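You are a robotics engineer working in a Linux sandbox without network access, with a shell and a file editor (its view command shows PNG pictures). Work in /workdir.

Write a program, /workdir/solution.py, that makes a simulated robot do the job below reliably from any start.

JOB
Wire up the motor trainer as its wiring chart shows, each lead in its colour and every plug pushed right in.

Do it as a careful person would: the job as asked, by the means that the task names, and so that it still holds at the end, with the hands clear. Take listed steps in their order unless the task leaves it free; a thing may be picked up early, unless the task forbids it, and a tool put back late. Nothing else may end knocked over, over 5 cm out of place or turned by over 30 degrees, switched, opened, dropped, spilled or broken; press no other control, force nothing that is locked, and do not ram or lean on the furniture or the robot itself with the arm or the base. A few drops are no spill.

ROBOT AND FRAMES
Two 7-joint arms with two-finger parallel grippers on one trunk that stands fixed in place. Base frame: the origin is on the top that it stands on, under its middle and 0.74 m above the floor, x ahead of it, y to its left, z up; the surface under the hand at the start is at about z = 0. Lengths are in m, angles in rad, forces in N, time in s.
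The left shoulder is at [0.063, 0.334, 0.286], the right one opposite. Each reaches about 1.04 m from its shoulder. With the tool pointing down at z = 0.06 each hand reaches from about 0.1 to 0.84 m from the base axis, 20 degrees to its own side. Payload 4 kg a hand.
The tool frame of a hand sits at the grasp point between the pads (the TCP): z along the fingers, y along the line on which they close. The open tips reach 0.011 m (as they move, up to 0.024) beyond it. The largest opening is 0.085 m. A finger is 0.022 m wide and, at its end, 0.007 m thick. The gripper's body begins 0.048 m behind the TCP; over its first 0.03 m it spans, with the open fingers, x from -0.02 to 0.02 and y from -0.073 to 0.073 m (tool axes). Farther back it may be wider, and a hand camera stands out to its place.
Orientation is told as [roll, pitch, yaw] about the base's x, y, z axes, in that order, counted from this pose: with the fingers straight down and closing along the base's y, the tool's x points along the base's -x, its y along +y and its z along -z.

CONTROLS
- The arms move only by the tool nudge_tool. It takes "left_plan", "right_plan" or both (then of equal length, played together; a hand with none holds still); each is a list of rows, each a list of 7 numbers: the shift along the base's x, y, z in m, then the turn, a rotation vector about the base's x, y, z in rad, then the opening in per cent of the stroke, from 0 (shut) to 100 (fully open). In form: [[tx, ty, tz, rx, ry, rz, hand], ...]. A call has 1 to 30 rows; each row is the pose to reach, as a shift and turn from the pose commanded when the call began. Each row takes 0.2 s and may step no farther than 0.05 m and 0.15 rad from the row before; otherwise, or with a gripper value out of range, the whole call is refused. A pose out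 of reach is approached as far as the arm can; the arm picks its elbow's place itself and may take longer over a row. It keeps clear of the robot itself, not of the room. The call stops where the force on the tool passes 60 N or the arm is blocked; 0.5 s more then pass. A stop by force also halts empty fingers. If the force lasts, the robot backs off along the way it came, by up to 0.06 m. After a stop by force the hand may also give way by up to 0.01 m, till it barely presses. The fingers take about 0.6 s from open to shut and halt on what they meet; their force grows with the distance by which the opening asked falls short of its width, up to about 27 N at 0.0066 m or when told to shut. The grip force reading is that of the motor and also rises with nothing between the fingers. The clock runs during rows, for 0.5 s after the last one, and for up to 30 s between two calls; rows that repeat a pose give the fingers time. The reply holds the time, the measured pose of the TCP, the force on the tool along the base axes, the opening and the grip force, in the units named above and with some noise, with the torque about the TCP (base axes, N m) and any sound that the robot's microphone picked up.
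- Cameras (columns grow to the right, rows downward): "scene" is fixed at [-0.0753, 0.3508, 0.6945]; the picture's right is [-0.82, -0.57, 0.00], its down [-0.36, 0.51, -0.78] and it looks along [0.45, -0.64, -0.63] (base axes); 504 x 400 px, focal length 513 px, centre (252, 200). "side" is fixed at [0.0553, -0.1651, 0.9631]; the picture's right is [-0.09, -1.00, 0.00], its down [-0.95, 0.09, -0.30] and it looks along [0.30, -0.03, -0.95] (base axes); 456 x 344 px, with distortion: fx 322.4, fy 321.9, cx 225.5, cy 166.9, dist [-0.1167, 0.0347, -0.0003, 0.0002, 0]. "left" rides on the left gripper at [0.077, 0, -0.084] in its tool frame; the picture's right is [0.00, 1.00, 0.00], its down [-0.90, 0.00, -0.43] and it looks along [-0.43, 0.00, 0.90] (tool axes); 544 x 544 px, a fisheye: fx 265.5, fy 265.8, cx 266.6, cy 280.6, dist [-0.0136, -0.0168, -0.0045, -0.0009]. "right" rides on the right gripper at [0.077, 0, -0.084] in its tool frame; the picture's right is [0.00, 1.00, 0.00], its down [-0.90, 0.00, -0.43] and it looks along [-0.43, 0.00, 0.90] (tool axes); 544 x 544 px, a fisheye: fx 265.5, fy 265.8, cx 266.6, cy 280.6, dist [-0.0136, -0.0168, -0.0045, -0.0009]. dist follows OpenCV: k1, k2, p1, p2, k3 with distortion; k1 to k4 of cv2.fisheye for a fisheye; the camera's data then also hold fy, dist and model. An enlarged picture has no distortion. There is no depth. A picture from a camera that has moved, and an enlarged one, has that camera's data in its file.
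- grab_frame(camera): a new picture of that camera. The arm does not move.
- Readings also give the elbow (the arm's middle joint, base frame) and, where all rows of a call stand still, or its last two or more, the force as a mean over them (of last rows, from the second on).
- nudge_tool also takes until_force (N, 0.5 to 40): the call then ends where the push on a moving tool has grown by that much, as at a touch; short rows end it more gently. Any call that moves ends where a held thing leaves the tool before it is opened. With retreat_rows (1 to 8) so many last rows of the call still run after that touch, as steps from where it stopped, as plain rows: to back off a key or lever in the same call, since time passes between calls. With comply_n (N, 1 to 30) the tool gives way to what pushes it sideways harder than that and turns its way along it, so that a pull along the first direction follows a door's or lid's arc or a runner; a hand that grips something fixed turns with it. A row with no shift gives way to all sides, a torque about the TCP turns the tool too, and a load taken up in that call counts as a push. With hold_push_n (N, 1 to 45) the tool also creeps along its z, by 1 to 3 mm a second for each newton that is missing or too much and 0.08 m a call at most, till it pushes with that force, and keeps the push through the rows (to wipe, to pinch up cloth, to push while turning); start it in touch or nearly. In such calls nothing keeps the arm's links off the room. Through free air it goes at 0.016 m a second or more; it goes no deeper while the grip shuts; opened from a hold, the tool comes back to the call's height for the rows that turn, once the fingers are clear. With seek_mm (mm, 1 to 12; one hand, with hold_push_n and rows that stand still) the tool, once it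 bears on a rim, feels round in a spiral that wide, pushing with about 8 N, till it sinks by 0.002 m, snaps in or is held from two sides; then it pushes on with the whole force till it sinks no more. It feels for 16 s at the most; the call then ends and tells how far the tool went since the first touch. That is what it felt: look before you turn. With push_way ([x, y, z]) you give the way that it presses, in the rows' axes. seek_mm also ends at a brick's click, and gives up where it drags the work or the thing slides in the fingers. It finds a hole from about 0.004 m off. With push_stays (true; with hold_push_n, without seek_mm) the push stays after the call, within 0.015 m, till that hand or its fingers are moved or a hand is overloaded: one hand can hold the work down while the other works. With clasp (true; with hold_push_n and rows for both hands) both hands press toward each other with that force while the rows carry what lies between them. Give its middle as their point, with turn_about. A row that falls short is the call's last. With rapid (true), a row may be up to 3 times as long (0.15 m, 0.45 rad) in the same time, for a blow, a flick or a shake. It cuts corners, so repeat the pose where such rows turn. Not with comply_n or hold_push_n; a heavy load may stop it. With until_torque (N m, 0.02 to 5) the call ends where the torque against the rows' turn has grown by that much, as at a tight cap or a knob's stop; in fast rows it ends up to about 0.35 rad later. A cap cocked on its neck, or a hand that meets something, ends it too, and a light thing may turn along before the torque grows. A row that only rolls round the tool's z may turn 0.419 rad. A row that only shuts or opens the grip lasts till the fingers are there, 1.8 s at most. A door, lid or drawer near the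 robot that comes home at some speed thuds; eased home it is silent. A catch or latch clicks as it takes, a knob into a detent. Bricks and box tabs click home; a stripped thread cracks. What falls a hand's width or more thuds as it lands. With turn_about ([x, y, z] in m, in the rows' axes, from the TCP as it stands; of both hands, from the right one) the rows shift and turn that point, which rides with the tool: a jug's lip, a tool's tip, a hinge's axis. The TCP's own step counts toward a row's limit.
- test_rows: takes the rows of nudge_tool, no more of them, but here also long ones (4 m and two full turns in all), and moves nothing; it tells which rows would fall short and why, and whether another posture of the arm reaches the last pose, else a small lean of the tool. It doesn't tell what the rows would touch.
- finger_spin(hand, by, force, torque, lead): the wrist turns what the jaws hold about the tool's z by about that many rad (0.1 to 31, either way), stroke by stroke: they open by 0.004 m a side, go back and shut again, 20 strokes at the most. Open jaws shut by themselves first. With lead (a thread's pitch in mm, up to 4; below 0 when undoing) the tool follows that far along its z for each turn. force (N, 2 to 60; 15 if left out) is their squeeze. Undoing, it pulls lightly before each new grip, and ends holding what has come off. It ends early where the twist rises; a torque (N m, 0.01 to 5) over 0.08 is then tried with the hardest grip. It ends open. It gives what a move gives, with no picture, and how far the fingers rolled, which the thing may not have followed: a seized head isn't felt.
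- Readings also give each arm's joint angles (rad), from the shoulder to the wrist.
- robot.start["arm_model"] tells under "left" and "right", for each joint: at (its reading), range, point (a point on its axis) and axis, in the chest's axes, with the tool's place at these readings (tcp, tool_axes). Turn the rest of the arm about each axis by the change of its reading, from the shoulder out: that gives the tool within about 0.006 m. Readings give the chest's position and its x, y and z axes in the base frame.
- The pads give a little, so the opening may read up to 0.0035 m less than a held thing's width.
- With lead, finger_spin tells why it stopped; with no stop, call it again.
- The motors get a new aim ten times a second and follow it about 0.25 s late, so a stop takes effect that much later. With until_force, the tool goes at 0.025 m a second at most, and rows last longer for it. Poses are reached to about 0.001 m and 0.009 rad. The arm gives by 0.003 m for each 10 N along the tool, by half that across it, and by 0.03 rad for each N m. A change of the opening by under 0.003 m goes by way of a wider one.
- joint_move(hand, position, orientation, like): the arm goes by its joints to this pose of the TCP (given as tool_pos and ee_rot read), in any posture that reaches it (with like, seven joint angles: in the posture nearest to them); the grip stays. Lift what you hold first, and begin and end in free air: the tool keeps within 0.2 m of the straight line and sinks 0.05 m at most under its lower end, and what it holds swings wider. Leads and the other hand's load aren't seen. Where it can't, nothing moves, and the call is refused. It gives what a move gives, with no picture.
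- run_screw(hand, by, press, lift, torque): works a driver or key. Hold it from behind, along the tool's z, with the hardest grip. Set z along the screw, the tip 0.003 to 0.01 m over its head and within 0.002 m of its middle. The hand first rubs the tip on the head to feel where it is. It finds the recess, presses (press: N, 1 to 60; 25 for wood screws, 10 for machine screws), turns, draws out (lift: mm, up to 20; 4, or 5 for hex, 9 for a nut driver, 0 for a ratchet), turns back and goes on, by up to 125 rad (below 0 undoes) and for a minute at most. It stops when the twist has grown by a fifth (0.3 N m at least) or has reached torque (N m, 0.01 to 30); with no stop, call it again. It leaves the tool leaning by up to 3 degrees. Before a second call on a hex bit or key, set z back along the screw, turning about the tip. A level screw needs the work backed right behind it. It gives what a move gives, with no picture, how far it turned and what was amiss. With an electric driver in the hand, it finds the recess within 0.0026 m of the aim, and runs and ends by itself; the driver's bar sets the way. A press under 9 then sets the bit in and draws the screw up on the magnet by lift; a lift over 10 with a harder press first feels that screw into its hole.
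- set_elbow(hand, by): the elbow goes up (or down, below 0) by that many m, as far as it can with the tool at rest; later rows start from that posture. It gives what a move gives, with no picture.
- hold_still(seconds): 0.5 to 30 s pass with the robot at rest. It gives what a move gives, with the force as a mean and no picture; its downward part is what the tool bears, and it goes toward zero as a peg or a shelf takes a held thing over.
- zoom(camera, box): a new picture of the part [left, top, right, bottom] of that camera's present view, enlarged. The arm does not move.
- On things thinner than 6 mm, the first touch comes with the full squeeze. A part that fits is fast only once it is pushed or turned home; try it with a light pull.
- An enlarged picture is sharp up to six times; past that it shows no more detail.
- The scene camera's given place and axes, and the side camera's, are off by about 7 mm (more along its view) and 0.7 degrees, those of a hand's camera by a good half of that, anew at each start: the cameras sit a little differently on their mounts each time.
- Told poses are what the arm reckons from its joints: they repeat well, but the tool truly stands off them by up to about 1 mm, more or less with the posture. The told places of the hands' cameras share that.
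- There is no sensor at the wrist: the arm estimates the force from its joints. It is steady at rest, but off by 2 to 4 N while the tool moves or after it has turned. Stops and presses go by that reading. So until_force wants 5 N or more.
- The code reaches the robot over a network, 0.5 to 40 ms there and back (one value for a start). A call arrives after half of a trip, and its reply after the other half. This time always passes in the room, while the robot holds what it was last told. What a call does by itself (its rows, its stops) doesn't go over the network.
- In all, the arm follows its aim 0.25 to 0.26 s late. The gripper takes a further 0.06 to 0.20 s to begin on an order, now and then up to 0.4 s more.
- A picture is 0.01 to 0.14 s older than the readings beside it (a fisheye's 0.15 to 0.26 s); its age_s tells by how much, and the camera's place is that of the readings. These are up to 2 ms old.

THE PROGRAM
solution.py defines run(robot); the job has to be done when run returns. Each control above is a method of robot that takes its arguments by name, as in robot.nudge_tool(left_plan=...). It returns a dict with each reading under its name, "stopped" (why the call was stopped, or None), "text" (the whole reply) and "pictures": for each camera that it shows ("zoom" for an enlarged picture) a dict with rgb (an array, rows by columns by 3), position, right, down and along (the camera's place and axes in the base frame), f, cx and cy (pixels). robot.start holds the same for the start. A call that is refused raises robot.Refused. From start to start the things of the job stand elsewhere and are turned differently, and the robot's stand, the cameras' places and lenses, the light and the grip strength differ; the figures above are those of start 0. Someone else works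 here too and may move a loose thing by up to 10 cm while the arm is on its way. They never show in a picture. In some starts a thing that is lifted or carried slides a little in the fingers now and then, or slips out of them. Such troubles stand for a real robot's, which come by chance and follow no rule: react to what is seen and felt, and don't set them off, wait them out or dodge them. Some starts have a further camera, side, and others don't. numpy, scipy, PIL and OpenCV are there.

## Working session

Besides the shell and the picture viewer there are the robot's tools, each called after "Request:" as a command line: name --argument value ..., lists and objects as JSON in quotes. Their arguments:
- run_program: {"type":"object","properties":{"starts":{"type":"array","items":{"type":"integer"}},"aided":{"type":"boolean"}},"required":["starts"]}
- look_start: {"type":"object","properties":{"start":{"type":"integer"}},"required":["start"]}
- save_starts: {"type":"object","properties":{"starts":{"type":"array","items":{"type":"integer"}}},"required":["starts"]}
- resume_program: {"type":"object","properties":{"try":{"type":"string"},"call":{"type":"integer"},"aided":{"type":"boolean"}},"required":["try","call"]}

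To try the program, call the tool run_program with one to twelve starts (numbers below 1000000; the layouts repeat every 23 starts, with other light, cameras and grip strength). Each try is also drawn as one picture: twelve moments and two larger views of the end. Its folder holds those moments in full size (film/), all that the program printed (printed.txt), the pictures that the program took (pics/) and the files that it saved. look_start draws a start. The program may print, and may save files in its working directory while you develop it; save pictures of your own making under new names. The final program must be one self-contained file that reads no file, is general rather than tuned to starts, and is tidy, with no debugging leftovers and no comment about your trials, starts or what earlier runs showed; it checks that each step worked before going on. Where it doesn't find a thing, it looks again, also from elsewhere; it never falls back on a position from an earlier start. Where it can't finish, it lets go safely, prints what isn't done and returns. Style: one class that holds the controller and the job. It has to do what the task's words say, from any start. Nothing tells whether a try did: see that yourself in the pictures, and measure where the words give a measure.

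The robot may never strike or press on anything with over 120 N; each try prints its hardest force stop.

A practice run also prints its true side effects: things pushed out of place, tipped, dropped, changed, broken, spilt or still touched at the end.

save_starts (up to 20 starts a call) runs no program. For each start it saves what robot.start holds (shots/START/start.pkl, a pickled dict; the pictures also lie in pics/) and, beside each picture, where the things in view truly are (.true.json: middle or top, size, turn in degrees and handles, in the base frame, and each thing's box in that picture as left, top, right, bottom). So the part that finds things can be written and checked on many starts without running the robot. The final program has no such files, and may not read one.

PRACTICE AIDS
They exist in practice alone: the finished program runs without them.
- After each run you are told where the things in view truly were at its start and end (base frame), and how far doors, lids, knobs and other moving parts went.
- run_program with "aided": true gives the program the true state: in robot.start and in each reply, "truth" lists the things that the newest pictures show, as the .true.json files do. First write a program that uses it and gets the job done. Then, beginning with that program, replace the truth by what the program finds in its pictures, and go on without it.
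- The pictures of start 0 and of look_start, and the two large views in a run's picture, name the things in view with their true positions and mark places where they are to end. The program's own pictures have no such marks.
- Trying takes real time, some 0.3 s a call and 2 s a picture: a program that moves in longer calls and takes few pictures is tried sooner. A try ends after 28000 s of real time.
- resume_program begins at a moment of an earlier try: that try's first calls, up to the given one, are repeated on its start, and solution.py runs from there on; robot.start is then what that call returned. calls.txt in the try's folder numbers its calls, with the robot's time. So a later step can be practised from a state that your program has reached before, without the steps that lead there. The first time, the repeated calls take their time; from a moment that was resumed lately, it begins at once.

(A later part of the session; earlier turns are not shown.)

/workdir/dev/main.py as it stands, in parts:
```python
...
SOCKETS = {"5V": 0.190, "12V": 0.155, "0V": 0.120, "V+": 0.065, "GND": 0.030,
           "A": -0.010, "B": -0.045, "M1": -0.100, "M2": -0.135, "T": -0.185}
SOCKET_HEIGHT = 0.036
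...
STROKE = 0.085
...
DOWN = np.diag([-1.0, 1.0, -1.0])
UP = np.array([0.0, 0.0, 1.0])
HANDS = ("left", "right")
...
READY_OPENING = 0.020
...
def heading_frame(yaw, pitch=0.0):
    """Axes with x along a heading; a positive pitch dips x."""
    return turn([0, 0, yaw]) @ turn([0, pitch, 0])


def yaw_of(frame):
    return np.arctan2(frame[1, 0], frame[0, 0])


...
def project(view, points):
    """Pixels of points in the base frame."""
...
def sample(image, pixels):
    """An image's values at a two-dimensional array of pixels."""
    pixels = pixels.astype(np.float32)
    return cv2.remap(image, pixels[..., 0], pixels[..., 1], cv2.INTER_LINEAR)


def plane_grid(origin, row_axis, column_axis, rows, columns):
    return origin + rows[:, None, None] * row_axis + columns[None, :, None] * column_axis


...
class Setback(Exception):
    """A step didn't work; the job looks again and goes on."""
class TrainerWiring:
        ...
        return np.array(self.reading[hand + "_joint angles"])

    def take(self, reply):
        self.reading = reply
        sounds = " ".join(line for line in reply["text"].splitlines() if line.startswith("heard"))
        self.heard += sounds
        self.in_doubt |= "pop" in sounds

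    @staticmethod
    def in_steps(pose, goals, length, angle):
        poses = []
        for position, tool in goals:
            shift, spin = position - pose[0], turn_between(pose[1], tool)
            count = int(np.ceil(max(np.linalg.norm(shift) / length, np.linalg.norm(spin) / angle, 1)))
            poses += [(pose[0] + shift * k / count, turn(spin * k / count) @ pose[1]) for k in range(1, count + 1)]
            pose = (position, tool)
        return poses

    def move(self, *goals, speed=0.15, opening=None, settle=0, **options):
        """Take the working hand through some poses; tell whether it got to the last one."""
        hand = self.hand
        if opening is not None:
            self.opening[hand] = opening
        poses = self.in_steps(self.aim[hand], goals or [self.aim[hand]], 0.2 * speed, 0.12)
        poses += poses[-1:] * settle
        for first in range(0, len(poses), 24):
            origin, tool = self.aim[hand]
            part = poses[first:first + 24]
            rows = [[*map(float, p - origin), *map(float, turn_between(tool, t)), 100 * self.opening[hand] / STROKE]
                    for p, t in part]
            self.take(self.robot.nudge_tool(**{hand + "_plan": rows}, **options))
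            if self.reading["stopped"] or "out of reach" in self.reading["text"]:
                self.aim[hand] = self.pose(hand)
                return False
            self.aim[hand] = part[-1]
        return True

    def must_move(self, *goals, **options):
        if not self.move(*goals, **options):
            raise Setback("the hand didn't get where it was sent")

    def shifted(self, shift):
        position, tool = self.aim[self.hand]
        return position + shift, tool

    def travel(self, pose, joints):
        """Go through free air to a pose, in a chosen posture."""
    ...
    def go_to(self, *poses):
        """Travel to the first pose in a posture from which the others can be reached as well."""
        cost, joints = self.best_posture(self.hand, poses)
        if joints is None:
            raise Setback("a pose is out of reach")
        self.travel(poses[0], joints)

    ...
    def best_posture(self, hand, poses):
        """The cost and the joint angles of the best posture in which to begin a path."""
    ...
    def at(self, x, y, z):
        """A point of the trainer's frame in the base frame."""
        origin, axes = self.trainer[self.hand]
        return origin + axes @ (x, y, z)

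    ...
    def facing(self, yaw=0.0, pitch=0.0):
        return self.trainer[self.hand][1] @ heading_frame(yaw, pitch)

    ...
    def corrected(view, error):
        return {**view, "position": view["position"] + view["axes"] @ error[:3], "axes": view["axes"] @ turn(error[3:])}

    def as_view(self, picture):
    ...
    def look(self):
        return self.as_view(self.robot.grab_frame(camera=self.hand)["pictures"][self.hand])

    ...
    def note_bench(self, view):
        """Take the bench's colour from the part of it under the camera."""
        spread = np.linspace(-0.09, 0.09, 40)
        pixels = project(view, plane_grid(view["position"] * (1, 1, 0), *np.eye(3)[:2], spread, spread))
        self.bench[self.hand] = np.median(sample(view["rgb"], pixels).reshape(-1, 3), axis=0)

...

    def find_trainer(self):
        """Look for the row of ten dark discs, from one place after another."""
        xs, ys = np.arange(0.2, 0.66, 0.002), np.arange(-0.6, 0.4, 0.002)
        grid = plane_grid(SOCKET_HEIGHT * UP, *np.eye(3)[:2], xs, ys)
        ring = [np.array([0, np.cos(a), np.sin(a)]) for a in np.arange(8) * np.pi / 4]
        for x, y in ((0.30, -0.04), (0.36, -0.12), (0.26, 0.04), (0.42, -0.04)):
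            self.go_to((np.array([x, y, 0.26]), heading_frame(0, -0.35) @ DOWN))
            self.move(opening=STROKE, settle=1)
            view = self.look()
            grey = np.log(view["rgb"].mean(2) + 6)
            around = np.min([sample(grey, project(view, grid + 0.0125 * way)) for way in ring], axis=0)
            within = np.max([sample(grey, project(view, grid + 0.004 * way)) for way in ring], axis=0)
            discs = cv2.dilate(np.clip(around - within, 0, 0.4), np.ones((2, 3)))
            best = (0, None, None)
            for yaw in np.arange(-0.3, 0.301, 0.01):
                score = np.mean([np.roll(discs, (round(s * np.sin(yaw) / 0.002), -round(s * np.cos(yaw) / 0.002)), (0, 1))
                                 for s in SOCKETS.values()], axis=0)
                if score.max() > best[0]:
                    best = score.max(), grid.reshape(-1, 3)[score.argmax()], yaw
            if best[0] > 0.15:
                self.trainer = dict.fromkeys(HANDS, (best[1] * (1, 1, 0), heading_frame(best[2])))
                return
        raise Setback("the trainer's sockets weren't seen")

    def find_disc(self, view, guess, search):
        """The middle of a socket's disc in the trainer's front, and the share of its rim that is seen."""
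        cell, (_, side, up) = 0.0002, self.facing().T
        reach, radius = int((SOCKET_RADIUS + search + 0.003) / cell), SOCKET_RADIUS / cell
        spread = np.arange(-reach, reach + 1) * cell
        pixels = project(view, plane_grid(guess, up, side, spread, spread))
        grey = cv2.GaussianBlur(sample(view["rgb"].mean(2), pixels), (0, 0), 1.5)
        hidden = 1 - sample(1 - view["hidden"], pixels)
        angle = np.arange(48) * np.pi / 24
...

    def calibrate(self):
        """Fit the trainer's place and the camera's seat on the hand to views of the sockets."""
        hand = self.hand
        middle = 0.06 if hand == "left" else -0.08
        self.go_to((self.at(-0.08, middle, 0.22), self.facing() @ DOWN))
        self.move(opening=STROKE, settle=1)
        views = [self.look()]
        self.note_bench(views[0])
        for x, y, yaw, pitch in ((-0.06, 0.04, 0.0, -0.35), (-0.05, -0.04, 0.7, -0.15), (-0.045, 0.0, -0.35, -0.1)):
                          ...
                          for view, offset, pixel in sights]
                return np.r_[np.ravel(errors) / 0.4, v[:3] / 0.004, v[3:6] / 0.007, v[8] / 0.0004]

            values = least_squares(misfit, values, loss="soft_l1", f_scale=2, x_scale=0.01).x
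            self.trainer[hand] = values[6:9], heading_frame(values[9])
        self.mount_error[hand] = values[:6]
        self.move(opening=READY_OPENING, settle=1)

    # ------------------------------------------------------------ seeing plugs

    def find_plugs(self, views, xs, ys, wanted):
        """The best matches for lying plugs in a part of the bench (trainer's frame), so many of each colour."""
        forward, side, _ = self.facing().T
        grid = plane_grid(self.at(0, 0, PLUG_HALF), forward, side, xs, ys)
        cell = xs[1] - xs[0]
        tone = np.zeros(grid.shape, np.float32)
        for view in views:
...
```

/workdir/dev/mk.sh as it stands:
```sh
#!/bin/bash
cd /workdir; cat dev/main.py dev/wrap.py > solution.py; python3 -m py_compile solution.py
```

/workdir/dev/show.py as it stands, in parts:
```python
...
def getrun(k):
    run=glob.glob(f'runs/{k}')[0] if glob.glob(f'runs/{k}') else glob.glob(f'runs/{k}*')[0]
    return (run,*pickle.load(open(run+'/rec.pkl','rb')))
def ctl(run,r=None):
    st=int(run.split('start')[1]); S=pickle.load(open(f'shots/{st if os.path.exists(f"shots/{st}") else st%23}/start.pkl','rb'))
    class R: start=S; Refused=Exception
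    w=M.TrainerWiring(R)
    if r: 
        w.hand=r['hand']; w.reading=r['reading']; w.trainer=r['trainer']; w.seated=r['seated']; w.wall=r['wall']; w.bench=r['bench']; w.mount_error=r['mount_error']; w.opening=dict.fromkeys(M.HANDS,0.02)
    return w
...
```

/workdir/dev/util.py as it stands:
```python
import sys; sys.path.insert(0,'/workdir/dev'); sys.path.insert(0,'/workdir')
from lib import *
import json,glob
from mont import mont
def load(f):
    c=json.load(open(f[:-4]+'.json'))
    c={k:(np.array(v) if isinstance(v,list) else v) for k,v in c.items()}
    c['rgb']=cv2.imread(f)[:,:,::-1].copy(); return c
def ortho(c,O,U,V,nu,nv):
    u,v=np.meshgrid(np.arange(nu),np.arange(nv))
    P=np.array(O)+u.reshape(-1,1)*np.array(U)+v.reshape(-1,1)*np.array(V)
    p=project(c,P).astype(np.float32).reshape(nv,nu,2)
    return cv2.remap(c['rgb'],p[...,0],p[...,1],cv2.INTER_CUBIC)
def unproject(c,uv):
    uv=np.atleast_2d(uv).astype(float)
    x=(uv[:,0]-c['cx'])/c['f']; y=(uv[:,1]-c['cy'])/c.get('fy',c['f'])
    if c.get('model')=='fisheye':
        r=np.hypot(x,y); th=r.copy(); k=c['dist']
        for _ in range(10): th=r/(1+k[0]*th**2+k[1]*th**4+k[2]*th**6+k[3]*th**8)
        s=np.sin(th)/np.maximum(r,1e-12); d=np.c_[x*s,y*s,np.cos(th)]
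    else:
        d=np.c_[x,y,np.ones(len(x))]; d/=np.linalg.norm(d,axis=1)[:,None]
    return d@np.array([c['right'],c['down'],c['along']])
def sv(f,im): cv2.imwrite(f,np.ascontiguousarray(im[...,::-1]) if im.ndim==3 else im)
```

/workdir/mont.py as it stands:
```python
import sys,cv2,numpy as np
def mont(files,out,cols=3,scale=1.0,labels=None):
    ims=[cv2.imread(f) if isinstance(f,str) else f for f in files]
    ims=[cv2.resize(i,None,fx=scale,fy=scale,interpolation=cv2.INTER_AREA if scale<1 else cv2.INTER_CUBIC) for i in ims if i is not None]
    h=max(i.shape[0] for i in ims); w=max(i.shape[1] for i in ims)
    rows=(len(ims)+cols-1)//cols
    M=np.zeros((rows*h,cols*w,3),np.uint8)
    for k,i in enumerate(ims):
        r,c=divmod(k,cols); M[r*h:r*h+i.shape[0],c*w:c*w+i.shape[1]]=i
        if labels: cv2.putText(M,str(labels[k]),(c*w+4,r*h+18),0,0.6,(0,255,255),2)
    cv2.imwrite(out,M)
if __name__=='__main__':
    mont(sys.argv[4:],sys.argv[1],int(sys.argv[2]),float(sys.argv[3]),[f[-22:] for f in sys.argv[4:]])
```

```bash
cd /workdir && cat dev/t6.py dev/show.py; grep -v '^   #' runs/011_start1/printed.txt | head -150
```

```text
from show import *
run,rec,log=getrun('011_start0'); w=ctl(run); w.hand='right'
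w.trainer=dict.fromkeys(M.HANDS,(np.array([0.45,-0.148,0]),np.eye(3)))
L={n:r for n,_,_,r in log}; ims=[]
P=sorted(glob.glob(run+'/pics/*_right.png'))[2:6]; print(P)
for n,p in zip((10,13,16,19),P):
    w.reading=L[n-1]; v=w.as_view(load(p))
    for srch in (0.008,0.015):
        R=[w.find_disc(v,w.socket(k),srch) for k in M.SOCKETS]
        print(n,srch,[(np.round((p-w.socket(k))[1:]*1000).astype(int).tolist(),round(float(s),2)) for (p,s),k in zip(R,M.SOCKETS)])
    g=M.plane_grid(w.at(0,0,0.036),-M.UP,-np.eye(3)[1],np.arange(-0.04,0.04,0.0004),np.arange(-0.23,0.23,0.0004))
    im=M.sample(draw(v).copy(),M.project(v,g))
    for k,y in M.SOCKETS.items(): cv2.circle(im,(int((0.23-y)/0.0004),100),20,(0,255,0))
    ims.append(im)
cv2.imwrite('v/a.png',np.vstack(ims))
"""show.py RUN n1 n2 ... : montage of recorded views (by call number) with fits drawn"""
from util import *
import main as M
def fat(v):
    v=dict(v); v['rgb']=cv2.imdecode(v['rgb'],1).astype(np.float32); v['hidden']=cv2.imdecode(v['hidden'],0); v['tone']=np.log(v['rgb']+6)-v['base']; return v
def draw(v,fits=(),gain=None):
    g=gain or 160/np.percentile(v['rgb'],70)
    im=np.clip(v['rgb']*g,0,255).astype(np.uint8).copy(); im[v['hidden']>0,1]//=2
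    for c,f in fits:
        p,n,m=M.plug_outline({**v},c,f)
        for u in M.project(v,c+p@f.T): cv2.circle(im,tuple(np.round(u*16).astype(int)),12,(0,255,0),-1,shift=4)
    return im[...,::-1]
def getrun(k):
    run=glob.glob(f'runs/{k}')[0] if glob.glob(f'runs/{k}') else glob.glob(f'runs/{k}*')[0]
    return (run,*pickle.load(open(run+'/rec.pkl','rb')))
def ctl(run,r=None):
    st=int(run.split('start')[1]); S=pickle.load(open(f'shots/{st if os.path.exists(f"shots/{st}") else st%23}/start.pkl','rb'))
    class R: start=S; Refused=Exception
    w=M.TrainerWiring(R)
    if r: 
        w.hand=r['hand']; w.reading=r['reading']; w.trainer=r['trainer']; w.seated=r['seated']; w.wall=r['wall']; w.bench=r['bench']; w.mount_error=r['mount_error']; w.opening=dict.fromkeys(M.HANDS,0.02)
    return w
import os
if __name__=='__main__':
    run,rec,log=getrun(sys.argv[1])
    ims=[];lab=[]
    for n in map(int,sys.argv[2:]):
        for r in [r for r in rec if r['n']==n]:
            if r['kind']=='fit': ims.append(draw(fat(r['views'][-1]),[r['out'][1:3]])); lab.append(f"{n} fit{len(r['views'])}")
            if r['kind']=='find' and len(r['views'])>1:
                for v in r['views']: ims.append(draw(fat(v),[p[1:3] for p in r['out']])); lab.append(f"{n} find")
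            if r['kind']=='clutter': ims.append(cv2.resize((r['clutter']*60+(r['clutter']>0)*15).astype(np.uint8)[...,None].repeat(3,2),(544,544),interpolation=0)); lab.append(f'{n} clutter')
    mont(ims,'v/a.png',3 if len(ims)>4 else 2,1,lab)
wall -0.45
coarse [394.0, -90.0, 0.0] -0.009999999999999731
once more: too few sockets were seen to calibrate the camera
wall -0.444
coarse [394.0, -90.0, 0.0] -0.009999999999999731
once more: too few sockets were seen to calibrate the camera
wall -0.444
coarse [394.0, -90.0, 0.0] -0.009999999999999731
once more: too few sockets were seen to calibrate the camera
wall -0.444
coarse [394.0, -90.0, 0.0] -0.009999999999999731
once more: too few sockets were seen to calibrate the camera
wall -0.444
coarse [394.0, -90.0, 0.0] -0.009999999999999731
once more: too few sockets were seen to calibrate the camera
wall -0.444
coarse [394.0, -90.0, 0.0] -0.009999999999999731
once more: too few sockets were seen to calibrate the camera
wall -0.444
coarse [394.0, -90.0, 0.0] -0.009999999999999731
once more: too few sockets were seen to calibrate the camera
wall -0.446
coarse [394.0, -90.0, 0.0] -0.009999999999999731
once more: too few sockets were seen to calibrate the camera
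wall -0.444
coarse [394.0, -90.0, 0.0] -0.009999999999999731
once more: too few sockets were seen to calibrate the camera
wall -0.444
coarse [394.0, -92.0, 0.0] -0.009999999999999731
CAL right [394.7, -96.1, 0.0] 0.0025 [5.2, -0.8, -8.2, -3.5, 3.7, 2.4]
coarse [394.0, -92.0, 0.0] -0.009999999999999731
CAL left [394.0, -95.0, 0.0] 0.0021 [-3.0, -0.1, 5.9, 3.2, -5.8, -6.6]
  found red 1.3 [-52.0, 5.0] err [0.9, 0.2, 0.0] yaw -7.4/-5.0 pitch -0.0/0 z [0.0, 0.012]
  found red 1.3 [-47.0, 59.0] err [0.3, 0.1, 0.0] yaw -7.4/-5.0 pitch -0.0/0 z [0.0, 0.012]
  found black 1.25 [-104.0, 140.0] err [1.3, 0.5, 0.0] yaw 15.1/17.0 pitch -0.0/0 z [0.0, 0.012]
  found black 1.24 [-121.0, 194.0] err [1.5, 2.6, 0.0] yaw 22.6/17.0 pitch -0.0/0 z [0.0, 0.012]
  found blue 1.3 [-94.0, -90.0] err [1.0, 0.5, 0.0] yaw -14.9/-15.0 pitch -0.0/0 z [0.0, 0.012]
  found blue 1.3 [-80.0, -37.0] err [0.3, 0.9, 0.0] yaw -14.9/-15.0 pitch -0.0/0 z [0.0, 0.012]
  found yellow 1.3 [-95.0, -177.0] err [1.9, -0.3, 0.0] yaw -22.4/-20.0 pitch -0.0/0 z [0.0, 0.012]
  found yellow 1.27 [-115.0, -228.0] err [0.7, -0.9, 0.0] yaw -22.4/-20.0 pitch -0.0/0 z [0.0, 0.012]
MOVE blue [-94.0, -90.0] yaw -15 -> M1 hind 0.62 cost 0.20 ('left', -0.004, 0.0, False, None) 0.2s
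  fit1 blue score 1.00 [-95.6, -89.7, 6.7] err [-0.7, 0.4, 0.8] yaw -14.9/-15.0 pitch 0.3/0 z [0.0, 0.012]
  fit2 blue score 1.00 [-95.6, -89.7, 7.1] err [-0.6, 0.4, 1.1] yaw -14.9/-15.0 pitch 0.9/0 z [0.0, 0.012]
  WAY 0.18 ('left', -0.004, 0.0, False, None) landing [0.0, 0.0]
  exit [0.0, 0.0]
  held blue score 0.72 err [-1.4, 0.6, 1.1] yaw 0.4/0.0 pitch 0.6/0 z [0.029, 0.041]
  lineup hole [-0.0, 0.5, 0.1] grip [-4.0, -0.0, 19.3] -> [-3.1, 0.4, 19.0] turn [0.0, 0.8, -0.4]
  depth 14.1
the blue plug snapped into M1
  found red 1.3 [-52.0, 5.0] err [0.9, 0.2, 0.0] yaw -7.4/-5.0 pitch -0.0/0 z [0.0, 0.012]
  found red 1.29 [-47.0, 59.0] err [0.3, 0.1, 0.0] yaw -7.4/-5.0 pitch -0.0/0 z [0.0, 0.012]
  found black 1.26 [-106.0, 141.0] err [0.5, 2.5, 0.0] yaw 22.6/17.0 pitch -0.0/0 z [0.0, 0.012]
  found black 1.24 [-119.0, 192.0] err [2.2, 0.7, 0.0] yaw 15.1/17.0 pitch -0.0/0 z [0.0, 0.012]
  found blue 1.29 [-67.0, -28.0] err [-0.6, 1.4, -1.0] yaw 22.6/21.0 pitch -0.0/0 z [0.0, 0.015]
  found yellow 1.3 [-95.0, -177.0] err [1.9, -0.3, 0.0] yaw -22.4/-20.0 pitch -0.0/0 z [0.0, 0.012]
  found yellow 1.27 [-115.0, -228.0] err [0.7, -0.9, 0.0] yaw -22.4/-20.0 pitch -0.0/0 z [0.0, 0.012]
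MOVE blue [-67.0, -28.0] yaw 23 -> B hind 0.36 cost 0.09 ('left', -0.004, 0.0, False, None) 0.1s
  fit1 blue score 1.00 [-66.9, -29.0, 8.7] err [-0.8, 0.9, 1.7] yaw 21.9/21.0 pitch 0.9/0 z [0.0, 0.015]
  fit2 blue score 0.92 [-66.6, -28.9, 8.6] err [-0.3, 0.9, 1.7] yaw 21.7/21.0 pitch -3.3/0 z [0.0, 0.015]
  WAY 0.12 ('left', -0.004, 0.0, False, None) landing [0.0, 0.0]
  exit [0.0, 0.0]
  held blue score 0.58 err [-2.6, 0.8, 1.7] yaw 0.9/1.0 pitch 3.5/3 z [0.025, 0.043]
  held blue score 0.75 err [-2.2, 1.0, 1.1] yaw 1.0/0.0 pitch 0.5/-1 z [0.027, 0.043]
  lineup hole [-0.0, 0.5, 0.3] grip [-3.9, 0.0, 17.3] -> [-3.0, 1.1, 18.0] turn [0.1, 4.0, -1.4]
  depth 14.1
the blue plug snapped into B
  found red 1.3 [-52.0, 5.0] err [0.9, 0.2, 0.0] yaw -7.4/-5.0 pitch -0.0/0 z [0.0, 0.012]
  found red 1.29 [-46.0, 59.0] err [1.8, 0.3, 0.0] yaw -7.4/-5.0 pitch -0.0/0 z [0.0, 0.012]
  found black 1.27 [-104.0, 140.0] err [1.3, 0.5, 0.0] yaw 15.1/17.0 pitch -0.0/0 z [0.0, 0.012]
  found black 1.24 [-121.0, 194.0] err [1.5, 2.6, 0.0] yaw 22.6/17.0 pitch -0.0/0 z [0.0, 0.012]
  found yellow 1.3 [-97.0, -177.0] err [0.5, -0.9, 0.0] yaw -22.4/-20.0 pitch -0.0/0 z [0.0, 0.012]
  found yellow 1.28 [-115.0, -228.0] err [0.7, -0.9, 0.0] yaw -22.4/-20.0 pitch -0.0/0 z [0.0, 0.012]
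MOVE red [-46.0, 59.0] yaw -7 -> 12V hind 1.60 cost 0.04 ('left', -0.004, 0.0, False, None) 0.1s
  fit1 red score 1.00 [-48.4, 58.6, 7.7] err [-0.6, 0.2, 1.7] yaw -5.2/-5.0 pitch 0.8/0 z [0.0, 0.012]
  fit2 red score 1.00 [-48.2, 58.6, 6.3] err [-0.4, 0.2, 0.3] yaw -5.2/-5.0 pitch 1.7/0 z [0.0, 0.012]
  WAY 0.03 ('left', -0.004, 0.0, False, None) landing [0.0, 0.0]
  exit [0.0, 0.0]
  held red score 0.73 err [-0.9, 0.6, 1.1] yaw 0.4/0.0 pitch -0.3/0 z [0.03, 0.042]
  lineup hole [-0.0, 0.5, 1.1] grip [-4.1, -0.0, 19.3] -> [-3.2, 0.7, 18.5] turn [0.0, -0.1, -0.2]
  depth 14.6
the red plug snapped into 12V
  found red 1.29 [-50.0, 9.0] err [0.2, -0.3, -1.0] yaw -37.4/-37.0 pitch -0.0/0 z [0.0, 0.014]
  found black 1.25 [-104.0, 143.0] err [2.5, 3.3, 0.0] yaw 22.6/17.0 pitch -0.0/0 z [0.0, 0.012]
  found black 1.25 [-121.0, 194.0] err [1.5, 2.6, 0.0] yaw 22.6/17.0 pitch -0.0/0 z [0.0, 0.012]
  found yellow 1.3 [-95.0, -177.0] err [1.9, -0.3, 0.0] yaw -22.4/-20.0 pitch -0.0/0 z [0.0, 0.012]
  found yellow 1.28 [-115.0, -228.0] err [0.7, -0.9, 0.0] yaw -22.4/-20.0 pitch -0.0/0 z [0.0, 0.012]
MOVE red [-50.0, 9.0] yaw -37 -> V+ hind 0.41 cost 0.08 ('left', -0.004, 0.0, False, None) 0.1s
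  fit1 red score 1.00 [-51.6, 9.8, 8.5] err [-1.2, -0.2, 1.5] yaw -36.1/-37.0 pitch 1.8/0 z [0.0, 0.014]
  fit2 red score 1.00 [-51.7, 9.9, 7.6] err [-1.3, -0.2, 0.5] yaw -36.0/-37.0 pitch 1.8/0 z [0.0, 0.014]
  WAY 0.08 ('left', -0.004, 0.0, False, None) landing [0.0, 0.0]
  exit [0.0, 0.0]
  held red score 0.78 err [-2.1, 0.0, 1.6] yaw 0.4/0.0 pitch 0.7/0 z [0.028, 0.042]
  lineup hole [-0.0, 0.4, 0.5] grip [-3.6, -0.0, 18.1] -> [-3.1, 0.4, 17.2] turn [0.0, 0.7, -0.1]
  depth 13.8
the red plug snapped into V+
  found black 1.24 [-121.0, 194.0] err [1.5, 2.6, 0.0] yaw 22.6/17.0 pitch -0.0/0 z [0.0, 0.012]
  found black 1.22 [-104.0, 143.0] err [2.5, 3.3, 0.0] yaw 22.6/17.0 pitch -0.0/0 z [0.0, 0.012]
  found yellow 1.3 [-95.0, -177.0] err [1.9, -0.3, 0.0] yaw -22.4/-20.0 pitch -0.0/0 z [0.0, 0.012]
  found yellow 1.28 [-115.0, -226.0] err [0.1, 0.5, 0.0] yaw -22.4/-20.0 pitch -0.0/0 z [0.0, 0.012]
MOVE black [-104.0, 143.0] yaw 23 -> GND hind 0.83 cost 0.07 ('left', -0.004, 0.0, False, None) 0.1s
  fit1 black score 1.00 [-106.2, 139.3, 6.6] err [-0.4, 0.8, 0.6] yaw 17.0/17.0 pitch -0.3/0 z [0.0, 0.012]
  fit2 black score 0.85 [-106.2, 139.3, 7.6] err [-0.4, 0.8, 1.7] yaw 16.8/17.0 pitch -1.4/0 z [0.0, 0.012]
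  WAY 0.43 ('left', -0.004, 0.0, False, None) landing [-0.0, -5.0]
  exit [-0.0, -4.0]
  held black score 0.73 err [-1.3, 0.6, 1.1] yaw 1.0/1.0 pitch 1.3/0 z [0.028, 0.041]
  lineup hole [-0.0, 0.6, 0.3] grip [-3.9, 0.0, 20.4] -> [-3.5, 0.8, 21.0] turn [0.0, 1.3, -0.6]
  depth 14.6
the black plug snapped into GND
  found black 1.26 [-112.0, 198.0] err [3.9, 2.0, -1.0] yaw 52.6/54.0 pitch -0.0/0 z [0.0, 0.014]
  found yellow 1.3 [-95.0, -177.0] err [1.9, -0.3, 0.0] yaw -22.4/-20.0 pitch -0.0/0 z [0.0, 0.012]
  found yellow 1.27 [-115.0, -228.0] err [0.7, -0.9, 0.0] yaw -22.4/-20.0 pitch -0.0/0 z [0.0, 0.012]
MOVE black [-112.0, 198.0] yaw 53 -> 0V hind 0.46 cost 0.16 ('left', -0.004, 0.0, False, None) 0.2s
  fit1 black score 1.00 [-113.4, 194.0, 4.7] err [-0.1, 0.8, -2.2] yaw 55.0/54.0 pitch 0.3/0 z [0.0, 0.014]
  fit2 black score 0.84 [-113.2, 194.0, 8.3] err [0.0, 0.7, 1.4] yaw 54.9/54.0 pitch -0.3/0 z [0.0, 0.014]
  WAY 0.17 ('left', -0.004, 0.0, False, None) landing [0.0, 0.0]
  exit [0.0, 0.0]
  held black score 0.69 err [-1.7, -0.5, 1.8] yaw 0.0/0.0 pitch 2.7/0 z [0.027, 0.041]
  lineup hole [-0.0, 0.4, 0.8] grip [-4.1, -0.0, 18.2] -> [-3.8, 0.6, 18.2] turn [-0.0, 2.7, 0.2]
  depth 14.4
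the black plug snapped into 0V
  found yellow 1.3 [-97.0, -177.0] err [0.5, -0.9, 0.0] yaw -22.4/-20.0 pitch -0.0/0 z [0.0, 0.012]
  found yellow 1.28 [-115.0, -228.0] err [0.7, -0.9, 0.0] yaw -22.4/-20.0 pitch -0.0/0 z [0.0, 0.012]
MOVE yellow [-97.0, -177.0] yaw -22 -> A hind 0.93 cost 0.51 ('left', -0.004, 0.0, False, None) 0.5s
  fit1 yellow score 1.00 [-97.8, -175.6, 6.9] err [-0.8, 0.3, 0.9] yaw -19.8/-20.0 pitch 0.8/0 z [0.0, 0.012]
  fit2 yellow score 1.00 [-97.5, -175.6, 6.7] err [-0.5, 0.3, 0.7] yaw -19.8/-20.0 pitch 0.5/0 z [0.0, 0.012]
  WAY 0.42 ('left', -0.004, 0.0, False, None) landing [0.0, 0.0]
  exit [0.0, 0.0]
  held yellow score 0.72 err [-1.8, 0.5, 1.6] yaw 0.4/0.0 pitch 0.5/0 z [0.029, 0.041]
  lineup hole [-0.0, 0.4, 0.2] grip [-4.0, -0.0, 19.0] -> [-3.3, 0.4, 18.3] turn [0.0, 0.6, -0.2]
  depth 14.1
the yellow plug snapped into A
  found yellow 1.29 [-112.0, -213.0] err [2.8, -1.9, -1.0] yaw -74.9/-73.0 pitch -0.0/0 z [0.0, 0.014]
MOVE yellow [-112.0, -213.0] yaw -75 -> M2 hind 0.46 cost 1.12 ('left', -0.004, -0.15, False, None) 0.5s
  fit1 yellow score 1.00 [-112.7, -210.0, 8.2] err [-0.3, -1.7, 1.2] yaw -72.8/-73.0 pitch 1.4/0 z [0.0, 0.014]
  fit2 yellow score 1.00 [-112.8, -209.7, 8.4] err [-0.7, -1.6, 1.5] yaw -72.6/-73.0 pitch 0.3/0 z [0.0, 0.014]
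  WAY 1.10 ('left', -0.004, -0.15, False, None) landing [0.0, 0.0]
  exit [0.0, -12.0]
  held yellow score 0.81 err [-2.5, 0.1, 1.7] yaw 0.7/1.0 pitch -0.1/0 z [0.027, 0.041]
  lineup hole [-0.0, 0.7, -0.2] grip [-4.3, -0.0, 19.9] -> [-2.9, 0.9, 20.3] turn [-0.1, 0.1, -0.7]
  depth 13.3
the yellow plug snapped into M2
  socket 12V score 0.79 [0.4, 0.5, 0.2] err [-0.9, 0.5, 0.3] yaw 0.5/0.0 pitch 0.2/0 z [0.03, 0.042]
  socket V+ score 0.65 [1.0, -0.5, 0.1] err [-0.2, -0.6, 0.1] yaw -0.1/0.0 pitch 0.1/0 z [0.029, 0.043]
  socket 0V score 0.84 [1.1, 0.6, 0.1] err [-0.2, 0.6, 0.2] yaw 0.8/0.0 pitch -0.1/-1 z [0.028, 0.043]
  socket GND score 0.96 [1.2, -0.1, -0.0] err [0.1, -0.2, 0.0] yaw -0.3/0.0 pitch -0.3/-1 z [0.029, 0.042]
  socket B score 0.76 [0.5, 1.2, 0.1] err [-0.4, 1.2, 0.2] yaw 0.0/-1.0 pitch 0.1/0 z [0.028, 0.043]
  socket M1 score 0.89 [-0.0, 0.3, -0.0] err [-0.8, 0.3, 0.0] yaw 0.1/0.0 pitch 0.3/0 z [0.03, 0.042]
  socket A score 0.79 [0.4, 0.5, 0.3] err [-0.7, 0.5, 0.4] yaw 0.4/0.0 pitch 0.1/0 z [0.03, 0.042]
  socket M2 score 0.70 [-0.8, -0.1, 0.2] err [-1.6, -0.2, 0.2] yaw 0.0/0.0 pitch 0.1/0 z [0.029, 0.043]
all eight plugs are in
```

```bash
cd /workdir && python3 - <<'E'
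import re
s=open('dev/main.py').read()
old=s[s.index('    def calibrate(self):'):s.index('    # ------------------------------------------------------------ seeing plugs')]
new='''    def calibrate(self, shift):
        """Fit the trainer's place and the camera's seat on the hand to views of the sockets."""
        hand = self.hand
        middle = (0.06 if hand == "left" else -0.08) + shift
        views = []
        for x, y, z, yaw, pitch in ((-0.08, 0.0, 0.22, 0.0, 0.0), (-0.06, 0.04, 0.135, 0.0, -0.35),
                                    (-0.05, -0.04, 0.135, 0.7, -0.15), (-0.045, 0.0, 0.135, -0.35, -0.1)):
            pose = self.at(x, middle + y, z), self.facing(yaw, pitch) @ DOWN
            joints = self.best_posture(hand, [pose])[1]
            if joints is not None:
                self.travel(pose, joints)
                self.move(opening=STROKE, settle=1)
                views.append(self.look())
        if len(views) < 3:
            raise Setback(f"the {hand} hand can't look at the sockets from enough sides")
        self.move(opening=READY_OPENING, settle=1)
        self.note_bench(views[0])
        self.mount_error[hand] = self.fit_mount(views)

    def fit_mount(self, views):
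        """The error of the camera's given pose with which all views agree on the sockets."""
        origin, axes = self.trainer[self.hand]
        values = np.r_[np.zeros(6), origin, yaw_of(axes)]

        def socket_at(v, offset):
            return v[6:9] + heading_frame(v[9]) @ (0, offset, SOCKET_HEIGHT)

        def misfit(v, sights):
            errors = [project(self.corrected(view, v[:6]), socket_at(v, offset)) - pixel for view, offset, pixel in sights]
            return np.r_[np.ravel(errors) / 0.4, v[:3] / 0.004, v[3:6] / 0.007, v[8] / 0.0004]

        for count, search in ((2, 0.02), (4, 0.012), (4, 0.004)):
            sights = []
            for view in views[:count]:
                seen_as = self.corrected(view, values[:6])
                for offset in SOCKETS.values():
                    point, share = self.find_disc(seen_as, socket_at(values, offset), search)
                    if share > 0.75:
                        sights.append((view, offset, project(seen_as, point)))
            fit = least_squares(misfit, values, loss="soft_l1", f_scale=2, x_scale=0.01, args=(sights,))
            values = fit.x
        if len(sights) < 12 or np.median(np.abs(fit.fun)) > 2:
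            raise Setback(f"the {self.hand} camera's views of the sockets don't agree")
        self.trainer[self.hand] = values[6:9], heading_frame(values[9])
        return values[:6]

'''
s=s.replace(old,new)
open('dev/main.py','w').write(s)
E
cat dev/util.py; grep -n "grab_frame" runs/011_start1/calls.txt | tail -12; ls runs/011_start1/pics | head -70 | tr '\n' ' '; ls runs/011_start1/pics/*_right.png | wc -l;  ls runs/011_start1/pics/*_left.png | wc -l; sed -n 1,30p runs/011_start1/calls.txt | cut -c1-150
```

```text
import sys; sys.path.insert(0,'/workdir/dev'); sys.path.insert(0,'/workdir')
from lib import *
import json,glob
from mont import mont
def load(f):
    c=json.load(open(f[:-4]+'.json'))
    c={k:(np.array(v) if isinstance(v,list) else v) for k,v in c.items()}
    c['rgb']=cv2.imread(f)[:,:,::-1].copy(); return c
def ortho(c,O,U,V,nu,nv):
    u,v=np.meshgrid(np.arange(nu),np.arange(nv))
    P=np.array(O)+u.reshape(-1,1)*np.array(U)+v.reshape(-1,1)*np.array(V)
    p=project(c,P).astype(np.float32).reshape(nv,nu,2)
    return cv2.remap(c['rgb'],p[...,0],p[...,1],cv2.INTER_CUBIC)
def unproject(c,uv):
    uv=np.atleast_2d(uv).astype(float)
    x=(uv[:,0]-c['cx'])/c['f']; y=(uv[:,1]-c['cy'])/c.get('fy',c['f'])
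    if c.get('model')=='fisheye':
        r=np.hypot(x,y); th=r.copy(); k=c['dist']
        for _ in range(10): th=r/(1+k[0]*th**2+k[1]*th**4+k[2]*th**6+k[3]*th**8)
        s=np.sin(th)/np.maximum(r,1e-12); d=np.c_[x*s,y*s,np.cos(th)]
    else:
        d=np.c_[x,y,np.ones(len(x))]; d/=np.linalg.norm(d,axis=1)[:,None]
    return d@np.array([c['right'],c['down'],c['along']])
def sv(f,im): cv2.imwrite(f,np.ascontiguousarray(im[...,::-1]) if im.ndim==3 else im)
184:184 473.3 s grab_frame
187:187 488.4 s grab_frame
189:189 489.5 s grab_frame
194:194 498.5 s grab_frame
199:199 507.4 s grab_frame
202:202 512.9 s grab_frame
205:205 526.2 s grab_frame
208:208 541.3 s grab_frame
214:214 552.0 s grab_frame
217:217 555.3 s grab_frame
220:220 558.2 s grab_frame
223:223 562.8 s grab_frame
000_left.json 000_left.png 000_right.json 000_right.png 000_scene.json 000_scene.png 000_side.json 000_side.png 001_right.json 001_right.png 006_left.json 006_left.png 013_right.json 013_right.png 017_right.json 017_right.png 021_right.json 021_right.png 025_right.json 025_right.png 027_right.json 027_right.png 033_left.json 033_left.png 040_right.json 040_right.png 044_right.json 044_right.png 048_right.json 048_right.png 052_right.json 052_right.png 054_right.json 054_right.png 060_left.json 060_left.png 066_right.json 066_right.png 070_right.json 070_right.png 074_right.json 074_right.png 078_right.json 078_right.png 080_right.json 080_right.png 086_left.json 086_left.png 092_right.json 092_right.png 095_right.json 095_right.png 099_right.json 099_right.png 103_right.json 103_right.png 105_right.json 105_right.png 110_left.json 110_left.png 116_right.json 116_right.png 120_right.json 120_right.png 124_right.json 124_right.png 128_right.json 128_right.png 130_right.json 130_right.png 51
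15
1 0.1 s grab_frame
2 5.8 s joint_move
3 9.1 s joint_move
4 10.0 s nudge_tool
5 10.0 s grab_frame
6 11.3 s nudge_tool
7 14.9 s joint_move
8 30.8 s joint_move
9 31.7 s nudge_tool
10 31.8 s grab_frame
11 36.2 s joint_move
12 37.2 s nudge_tool
13 37.2 s grab_frame
14 49.5 s joint_move
15 50.5 s nudge_tool
16 50.5 s grab_frame
17 64.6 s joint_move
18 65.5 s nudge_tool
19 65.5 s grab_frame
20 66.8 s nudge_tool
21 66.8 s grab_frame
22 68.5 s nudge_tool
23 71.0 s joint_move
24 74.8 s joint_move
25 75.8 s nudge_tool
26 75.8 s grab_frame
27 77.1 s nudge_tool
28 80.7 s joint_move
29 83.7 s joint_move
30 84.7 s nudge_tool
```

```bash
cd /workdir && cat > dev/t7.py <<'E'
from show import *
import time
rng=np.random.default_rng(int(sys.argv[1]))
sets=[]
for rn,hand,ns,sl,org in (('011_start1','right',(199,202,205,208),slice(-4,None),(.394,-.092)),('011_start1','left',(214,217,220,223),slice(-4,None),(.394,-.092)),('011_start0','right',(10,13,16,19),slice(2,6),(.45,-.148))):
    run,rec,log=getrun(rn); L={n:r for n,_,_,r in log}
    w=ctl(run); w.hand=hand
    P=sorted(glob.glob(run+f'/pics/*_{hand}.png'))[sl]
    V=[]
    for n,p in zip(ns,P):
        w.reading=L[n-1]; V.append(w.as_view(load(p)))
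    w.trainer={hand:(np.array([*org,0]),np.eye(3))}
    t=time.time(); e=w.fit_mount(V); T=w.trainer[hand]; print(rn,hand,np.round(e*1000,1),np.round(T[0]*1000,1),round(M.yaw_of(T[1]),4),time.time()-t)
    V=[w.corrected(v,e) for v in V]
    for k in range(12):
        d=np.r_[rng.normal(0,0.005,3),rng.normal(0,0.007,3)]; o=np.r_[rng.normal(0,0.005,2),0]; y=rng.normal(0,0.012)
        w.trainer={hand:(T[0]+o,M.heading_frame(M.yaw_of(T[1])+y))}
        try: e2=w.fit_mount([w.corrected(v,d) for v in V]); print('  ',np.round(d[:3]*1000),np.round(o*1000),'res',np.round((e2+d)*1000,1),np.round((w.trainer[hand][0]-T[0])*1000,1))
        except M.Setback as s: print('  ',np.round(d[:3]*1000),np.round(o*1000),'FAIL',s)
E
python3 dev/t7.py 0
```

```text
011_start1 right [ 5.1 -0.8 -8.2 -3.6  4.   1.9] [394.6 -96.1   0. ] 0.0031 1.8415641784667969
   [ 1. -1.  3.] [7. 5. 0.] res [ 0.2 -0.1  0.  -0.2 -0.5  0.7] [ 0.1  0.  -0. ]
   [-6. -3.  0.] [-4. -3.  0.] res [-0.  -0.3  0.  -1.2  0.2 -0.3] [-0.1  0.  -0. ]
   [ 2.  5. -1.] [5. 0. 0.] res [ 0.2  0.1  0.   0.5 -0.7  0.7] [0.1 0.  0. ]
   [-5. -2.  1.] [3. 1. 0.] res [ 0.1 -0.2  0.  -0.6 -0.2  0.3] [ 0.  0. -0.]
   [-3. -1.  4.] [7. 4. 0.] res [ 0.2 -0.1  0.   0.1 -1.   1.5] [ 0.1 -0.  -0. ]
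   [-2.  7. 10.] [-6. -0.  0.] res [-0.   0.1  0.1  0.8  0.3  0.3] [-0. -0.  0.]
   [-6.  2.  2.] [-2. -6.  0.] res [ 0.   0.  -0.1  0.3 -0.2  0. ] [-0.1 -0.   0. ]
   [-2.  2. -1.] [-11.   0.   0.] res [-0.   0.1  0.   0.2  0.1  0.3] [0. 0. 0.]
   [ 5. -3.  9.] [ 0. 10.  0.] res [ 0.3 -0.2  0.2 -1.  -1.   1.5] [ 0.1  0.1 -0.1]
   [-3. -2. -5.] [ 6. -4.  0.] res [-0.  -0.2  0.  -0.7 -0.1  0.7] [ 0. -0.  0.]
   [-1.  8. -2.] [ 1. -3.  0.] res [ 0.  -0.1 -0.1 -0.2 -0.3  0.6] [0. 0. 0.]
   [-7.  3.  5.] [-6. -4.  0.] res [ 0.1 -0.1  0.  -0.3 -0.5  1.1] [ 0.1 -0.  -0. ]
011_start1 left [-2.9 -0.1  5.9  3.2 -6.  -6.4] [ 3.939e+02 -9.500e+01  1.000e-01] 0.0018 1.3486526012420654
   [-11.   2.  -3.] [ 3. -4.  0.] res [-0.1  0.  -0.   0.1  0.1 -0.3] [ 0.  -0.1  0. ]
   [4. 4. 6.] [-7. -1.  0.] res [ 0.   0.   0.   0.3  0.1 -0.3] [ 0.  0. -0.]
   [-7.  1. -3.] [2. 7. 0.] res [ 0.  -0.1 -0.  -0.1 -0.2 -0.2] [ 0.  -0.1  0. ]
   [5. 7. 6.] [2. 2. 0.] res [-0.   0.  -0.1 -0.2  0.2 -0.2] [ 0. -0. -0.]
   [  2.  -2. -10.] [-1.  0.  0.] res [ 0.1  0.   0.   0.1 -0.3  0.1] [-0. -0. -0.]
   [-3. -0. -7.] [-12.   3.   0.] res [-0.1  0.1 -0.   0.2  0.2 -0.9] [ 0.  -0.   0.1]
   [-3. -1.  9.] [8. 5. 0.] res [-0.1 -0.   0.1 -0.1  0.1 -0.9] [ 0.  -0.1 -0. ]
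   [0. 5. 2.] [  5. -10.   0.] res [ 0.   0.1  0.   0.3  0.  -0.9] [ 0. -0.  0.]
   [-1. -5.  3.] [-2.  7.  0.] res [ 0.1 -0.1  0.1 -0.1 -0.3  0. ] [-0.  -0.  -0.1]
   [ -2. -10.  -7.] [ 8. -6.  0.] res [-0.4 -0.1 -0.1 -0.4  2.1  1.5] [-0.2 35.4 -0.1]
   [-2.  3. -3.] [ 4. -2.  0.] res [ 0.1 -0.   0.   0.1 -0.4  0.1] [-0. -0. -0.]
   [-6. -2.  7.] [ 3. -1.  0.] res [-0.2 -0.   0.1 -0.1  0.8 -1.1] [ 0.1 -0.  -0. ]
011_start0 right [  0.3   2.1   2.9 -10.    4.8  -2.2] [ 4.461e+02 -1.456e+02  3.000e-01] -0.0001 1.6308538913726807
   [-0. -3. -4.] [-3.  3.  0.] res [-0.1  0.2 -0.2  0.2  0.4 -0.9] [-0.1  0.   0.1]
   [ 7.  5. -1.] [-7.  6.  0.] res [ 0.1 -0.1  0.  -0.3 -0.3 -0.2] [-0.  0.  0.]
   [-6. -6. -9.] [ 6. -2.  0.] res [ 0.2 -0.2 -0.1 -0.8 -0.1 -0.4] [-0.1  0.  -0. ]
   [-2.  9.  1.] [-6.  1.  0.] res [-0.2  0.   0.  -0.1  0.9 -0.5] [-0.  0.  0.]
   [ 5. -5.  4.] [-4. 12.  0.] res [ 0.  -0.1  0.1 -0.3 -0.1  0.3] [ 0.   0.  -0.1]
   [-2. -5. -2.] [-1. -7.  0.] res [-0.2 -0.1  0.  -0.5  0.6 -0.5] [-0.1  0.  -0. ]
   [14.  5. -4.] [ 0. -4.  0.] res [ 0.1 -0.2  0.  -0.6 -0.2  0.2] [ 0.   0.1 -0. ]
   [ 7.  2. -2.] [ 1. -5.  0.] res [ 0.1 -0.2 -0.1 -0.3  0.2 -0.8] [-0.1  0.1  0. ]
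   [-3.  4. -6.] [-5.  3.  0.] res [-0.1 -0.2  0.  -0.6  0.4  0.1] [0. 0. 0.]
   [ 2. -6.  4.] [-19.   1.   0.] res [ 0.  -0.1  0.1 -0.3  0.2  0.2] [ 0.   0.  -0.1]
   [-1. -3.  0.] [ 6. -6.  0.] res [-0.  -0.1 -0.  -0.3  0.2 -0.3] [-0.  0. -0.]
   [ 1. -4. -1.] [-3. -6.  0.] res [-0.  -0.2  0.1 -0.8  0.3  0. ] [-0.   0.  -0.1]
```

```bash
cd /workdir && python3 - <<'E'
s=open('dev/main.py').read()
old=s[s.index('    def find_trainer(self):'):s.index('    def find_disc(self')]
new='''    @staticmethod
    def find_row(view):
        """The trainer's origin and axes, roughly, from its row of ten dark discs; None if they aren't seen."""
        cell = 0.002
        grid = plane_grid(SOCKET_HEIGHT * UP, *np.eye(3)[:2], np.arange(0.2, 0.66, cell), np.arange(-0.6, 0.4, cell))
        ring = [np.array([0, np.cos(a), np.sin(a)]) for a in np.arange(8) * np.pi / 4]
        grey = np.log(view["rgb"].mean(2) + 6)
        around = np.min([sample(grey, project(view, grid + 0.0125 * way)) for way in ring], axis=0)
        within = np.max([sample(grey, project(view, grid + 0.004 * way)) for way in ring], axis=0)
        discs = cv2.dilate(np.clip(around - within, 0, 0.4), np.ones((2, 3)))
        best, row = 0.15, None
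        for yaw in np.arange(-0.3, 0.301, 0.01):
            score = np.mean([np.roll(discs, (round(s * np.sin(yaw) / cell), -round(s * np.cos(yaw) / cell)), (0, 1))
                             for s in SOCKETS.values()], axis=0)
            if score.max() > best:
                best, row = score.max(), (grid.reshape(-1, 3)[score.argmax()] * (1, 1, 0), heading_frame(yaw))
        return row

    def find_trainer(self):
        """Look for the sockets from one place after another."""
        for x, y in ((0.30, -0.04), (0.36, -0.12), (0.26, 0.04), (0.42, -0.04)):
            self.go_to((np.array([x, y, 0.26]), heading_frame(0, -0.35) @ DOWN))
            self.move(opening=STROKE, settle=1)
            row = self.find_row(self.look())
            if row:
                self.trainer = dict.fromkeys(HANDS, row)
                return
        raise Setback("the trainer's sockets weren't seen")

'''
s=s.replace(old,new)
s=s.replace('''        origin, axes = self.trainer[self.hand]
        values = np.r_[np.zeros(6), origin, yaw_of(axes)]

        def socket_at''','''        origin, axes = self.find_row(views[0]) or self.trainer[self.hand]
        values = np.r_[np.zeros(6), origin, yaw_of(axes)]

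        def socket_at''')
s=s.replace("((2, 0.02), (4, 0.012), (4, 0.004))","((2, 0.015), (4, 0.012), (4, 0.004))")
s=s.replace("if len(sights) < 12 or np.median","if len(sights) < 12 or len({offset for _, offset, _ in sights}) < 7 or np.median")
open('dev/main.py','w').write(s)
E
sed -i 's/    V=\[w.corrected(v,e) for v in V\]/    print("row",[w.find_row(v) and np.round(w.find_row(v)[0]*1000) for v in V]); V=[w.corrected(v,e) for v in V]/' dev/t7.py; python3 dev/t7.py 0 | cut -c1-140; python3 dev/t7.py 1 | cut -c1-140 | grep -c FAIL
```

```text
011_start1 right [ 5.1 -0.9 -8.2 -3.6  4.   2.1] [394.6 -96.1   0. ] 0.003 2.0565826892852783
row [array([ 394., -106.,    0.]), array([ 398., -104.,    0.]), array([ 398., -268.,    0.]), array([ 394., -106.,    0.])]
   [ 1. -1.  3.] [7. 5. 0.] res [ 0.2 -0.1  0.  -0.2 -0.7  0.8] [ 0.1  0.  -0. ]
   [-6. -3.  0.] [-4. -3.  0.] res [-0.1 -0.2  0.  -1.   0.2 -0.4] [-0.1  0.  -0. ]
   [ 2.  5. -1.] [5. 0. 0.] res [ 0.2  0.2  0.   0.5 -0.8  0.8] [0.1 0.  0. ]
   [-5. -2.  1.] [3. 1. 0.] res [ 0.1 -0.2 -0.  -0.6 -0.1  0. ] [-0.  0. -0.]
   [-3. -1.  4.] [7. 4. 0.] res [ 0.3 -0.   0.   0.1 -1.1  1.4] [ 0.2 -0.  -0. ]
   [-2.  7. 10.] [-6. -0.  0.] res [0.  0.  0.1 0.6 0.1 0.1] [ 0. -0.  0.]
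   [-6.  2.  2.] [-2. -6.  0.] res [ 0.   0.1 -0.1  0.5 -0.2 -0.1] [-0.1 -0.   0. ]
   [-2.  2. -1.] [-11.   0.   0.] res [-0.1  0.1  0.   0.3  0.1  0.2] [ 0.  -0.   0.1]
   [ 5. -3.  9.] [ 0. 10.  0.] res [ 0.3 -0.2  0.2 -1.  -0.8  1.3] [ 0.1  0.  -0.1]
   [-3. -2. -5.] [ 6. -4.  0.] res [ 0.  -0.2  0.  -0.6 -0.2  0.6] [ 0. -0.  0.]
   [-1.  8. -2.] [ 1. -3.  0.] res [ 0.  -0.  -0.1 -0.3 -0.3  0.7] [0.1 0.  0. ]
   [-7.  3.  5.] [-6. -4.  0.] res [ 0.1 -0.1  0.  -0.3 -0.6  1.1] [ 0.1 -0.  -0. ]
011_start1 left [-2.9 -0.1  5.9  3.2 -6.  -6.4] [ 3.939e+02 -9.500e+01  1.000e-01] 0.0018 2.092099905014038
row [array([396., -92.,   0.]), array([396., -90.,   0.]), array([392., -92.,   0.]), array([396., -92.,   0.])]
   [-11.   2.  -3.] [ 3. -4.  0.] res [-0.1  0.  -0.   0.2  0.1 -0.3] [ 0.  -0.1  0. ]
   [4. 4. 6.] [-7. -1.  0.] res [ 0.   0.   0.   0.3 -0.  -0.3] [ 0.  0. -0.]
   [-7.  1. -3.] [2. 7. 0.] res [ 0.  -0.1 -0.  -0.1 -0.1 -0.2] [ 0. -0. -0.]
   [5. 7. 6.] [2. 2. 0.] res [-0.   0.1 -0.1 -0.2  0.1 -0.2] [ 0. -0. -0.]
   [  2.  -2. -10.] [-1.  0.  0.] res [ 0.1 -0.   0.1  0.1 -0.3  0.2] [-0. -0. -0.]
   [-3. -0. -7.] [-12.   3.   0.] res [-0.1  0.1 -0.   0.1  0.2 -0.8] [ 0. -0.  0.]
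   [-3. -1.  9.] [8. 5. 0.] res [-0.1 -0.   0.  -0.1  0.1 -0.9] [ 0. -0. -0.]
   [0. 5. 2.] [  5. -10.   0.] res [ 0.   0.1  0.   0.3 -0.  -0.9] [ 0. -0.  0.]
   [-1. -5.  3.] [-2.  7.  0.] res [ 0.  -0.1  0.1 -0.  -0.3 -0.1] [-0.  -0.  -0.1]
   [ -2. -10.  -7.] [ 8. -6.  0.] res [-0.   0.1 -0.1  0.2 -0.  -0.5] [ 0. -0.  0.]
   [-2.  3. -3.] [ 4. -2.  0.] res [ 0.1 -0.  -0.   0.1 -0.4  0.2] [-0. -0. -0.]
   [-6. -2.  7.] [ 3. -1.  0.] res [-0.1 -0.   0.1 -0.1  0.8 -1. ] [ 0.1 -0.  -0. ]
011_start0 right [  0.3   2.1   2.9 -10.    4.8  -2.1] [ 4.461e+02 -1.456e+02  3.000e-01] -0.0003 1.866689920425415
row [array([ 442., -148.,    0.]), array([ 442., -146.,    0.]), array([ 446., -152.,    0.]), array([ 442., -144.,    0.])]
   [-0. -3. -4.] [-3.  3.  0.] res [-0.1  0.2 -0.2  0.3  0.3 -1.1] [-0.1  0.   0.1]
   [ 7.  5. -1.] [-7.  6.  0.] res [ 0.1 -0.1 -0.  -0.3 -0.2 -0.3] [-0.  0.  0.]
   [-6. -6. -9.] [ 6. -2.  0.] res [ 0.2 -0.2 -0.1 -0.8 -0.1 -0.5] [-0.1 -0.  -0. ]
   [-2.  9.  1.] [-6.  1.  0.] res [-0.2  0.   0.  -0.2  0.8 -0.6] [-0.  0.  0.]
   [ 5. -5.  4.] [-4. 12.  0.] res [ 0.  -0.1  0.1 -0.3 -0.1  0.1] [ 0.   0.  -0.1]
   [-2. -5. -2.] [-1. -7.  0.] res [-0.1 -0.1  0.  -0.5  0.5 -0.5] [-0.1  0.  -0. ]
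   [14.  5. -4.] [ 0. -4.  0.] res [ 0.1 -0.2  0.  -0.7 -0.2 -0. ] [ 0.   0.1 -0. ]
   [ 7.  2. -2.] [ 1. -5.  0.] res [ 0.1 -0.2 -0.1 -0.2  0.1 -0.9] [-0.1  0.1  0. ]
   [-3.  4. -6.] [-5.  3.  0.] res [-0.1 -0.2 -0.  -0.6  0.3  0. ] [0. 0. 0.]
   [ 2. -6.  4.] [-19.   1.   0.] res [-0.  -0.1  0.  -0.3  0.3  0.1] [ 0.   0.  -0.1]
   [-1. -3.  0.] [ 6. -6.  0.] res [-0.1 -0.1 -0.  -0.3  0.3 -0.4] [-0.1  0.  -0. ]
   [ 1. -4. -1.] [-3. -6.  0.] res [-0.  -0.2  0.1 -0.8  0.2 -0. ] [-0.   0.  -0.1]
0
```

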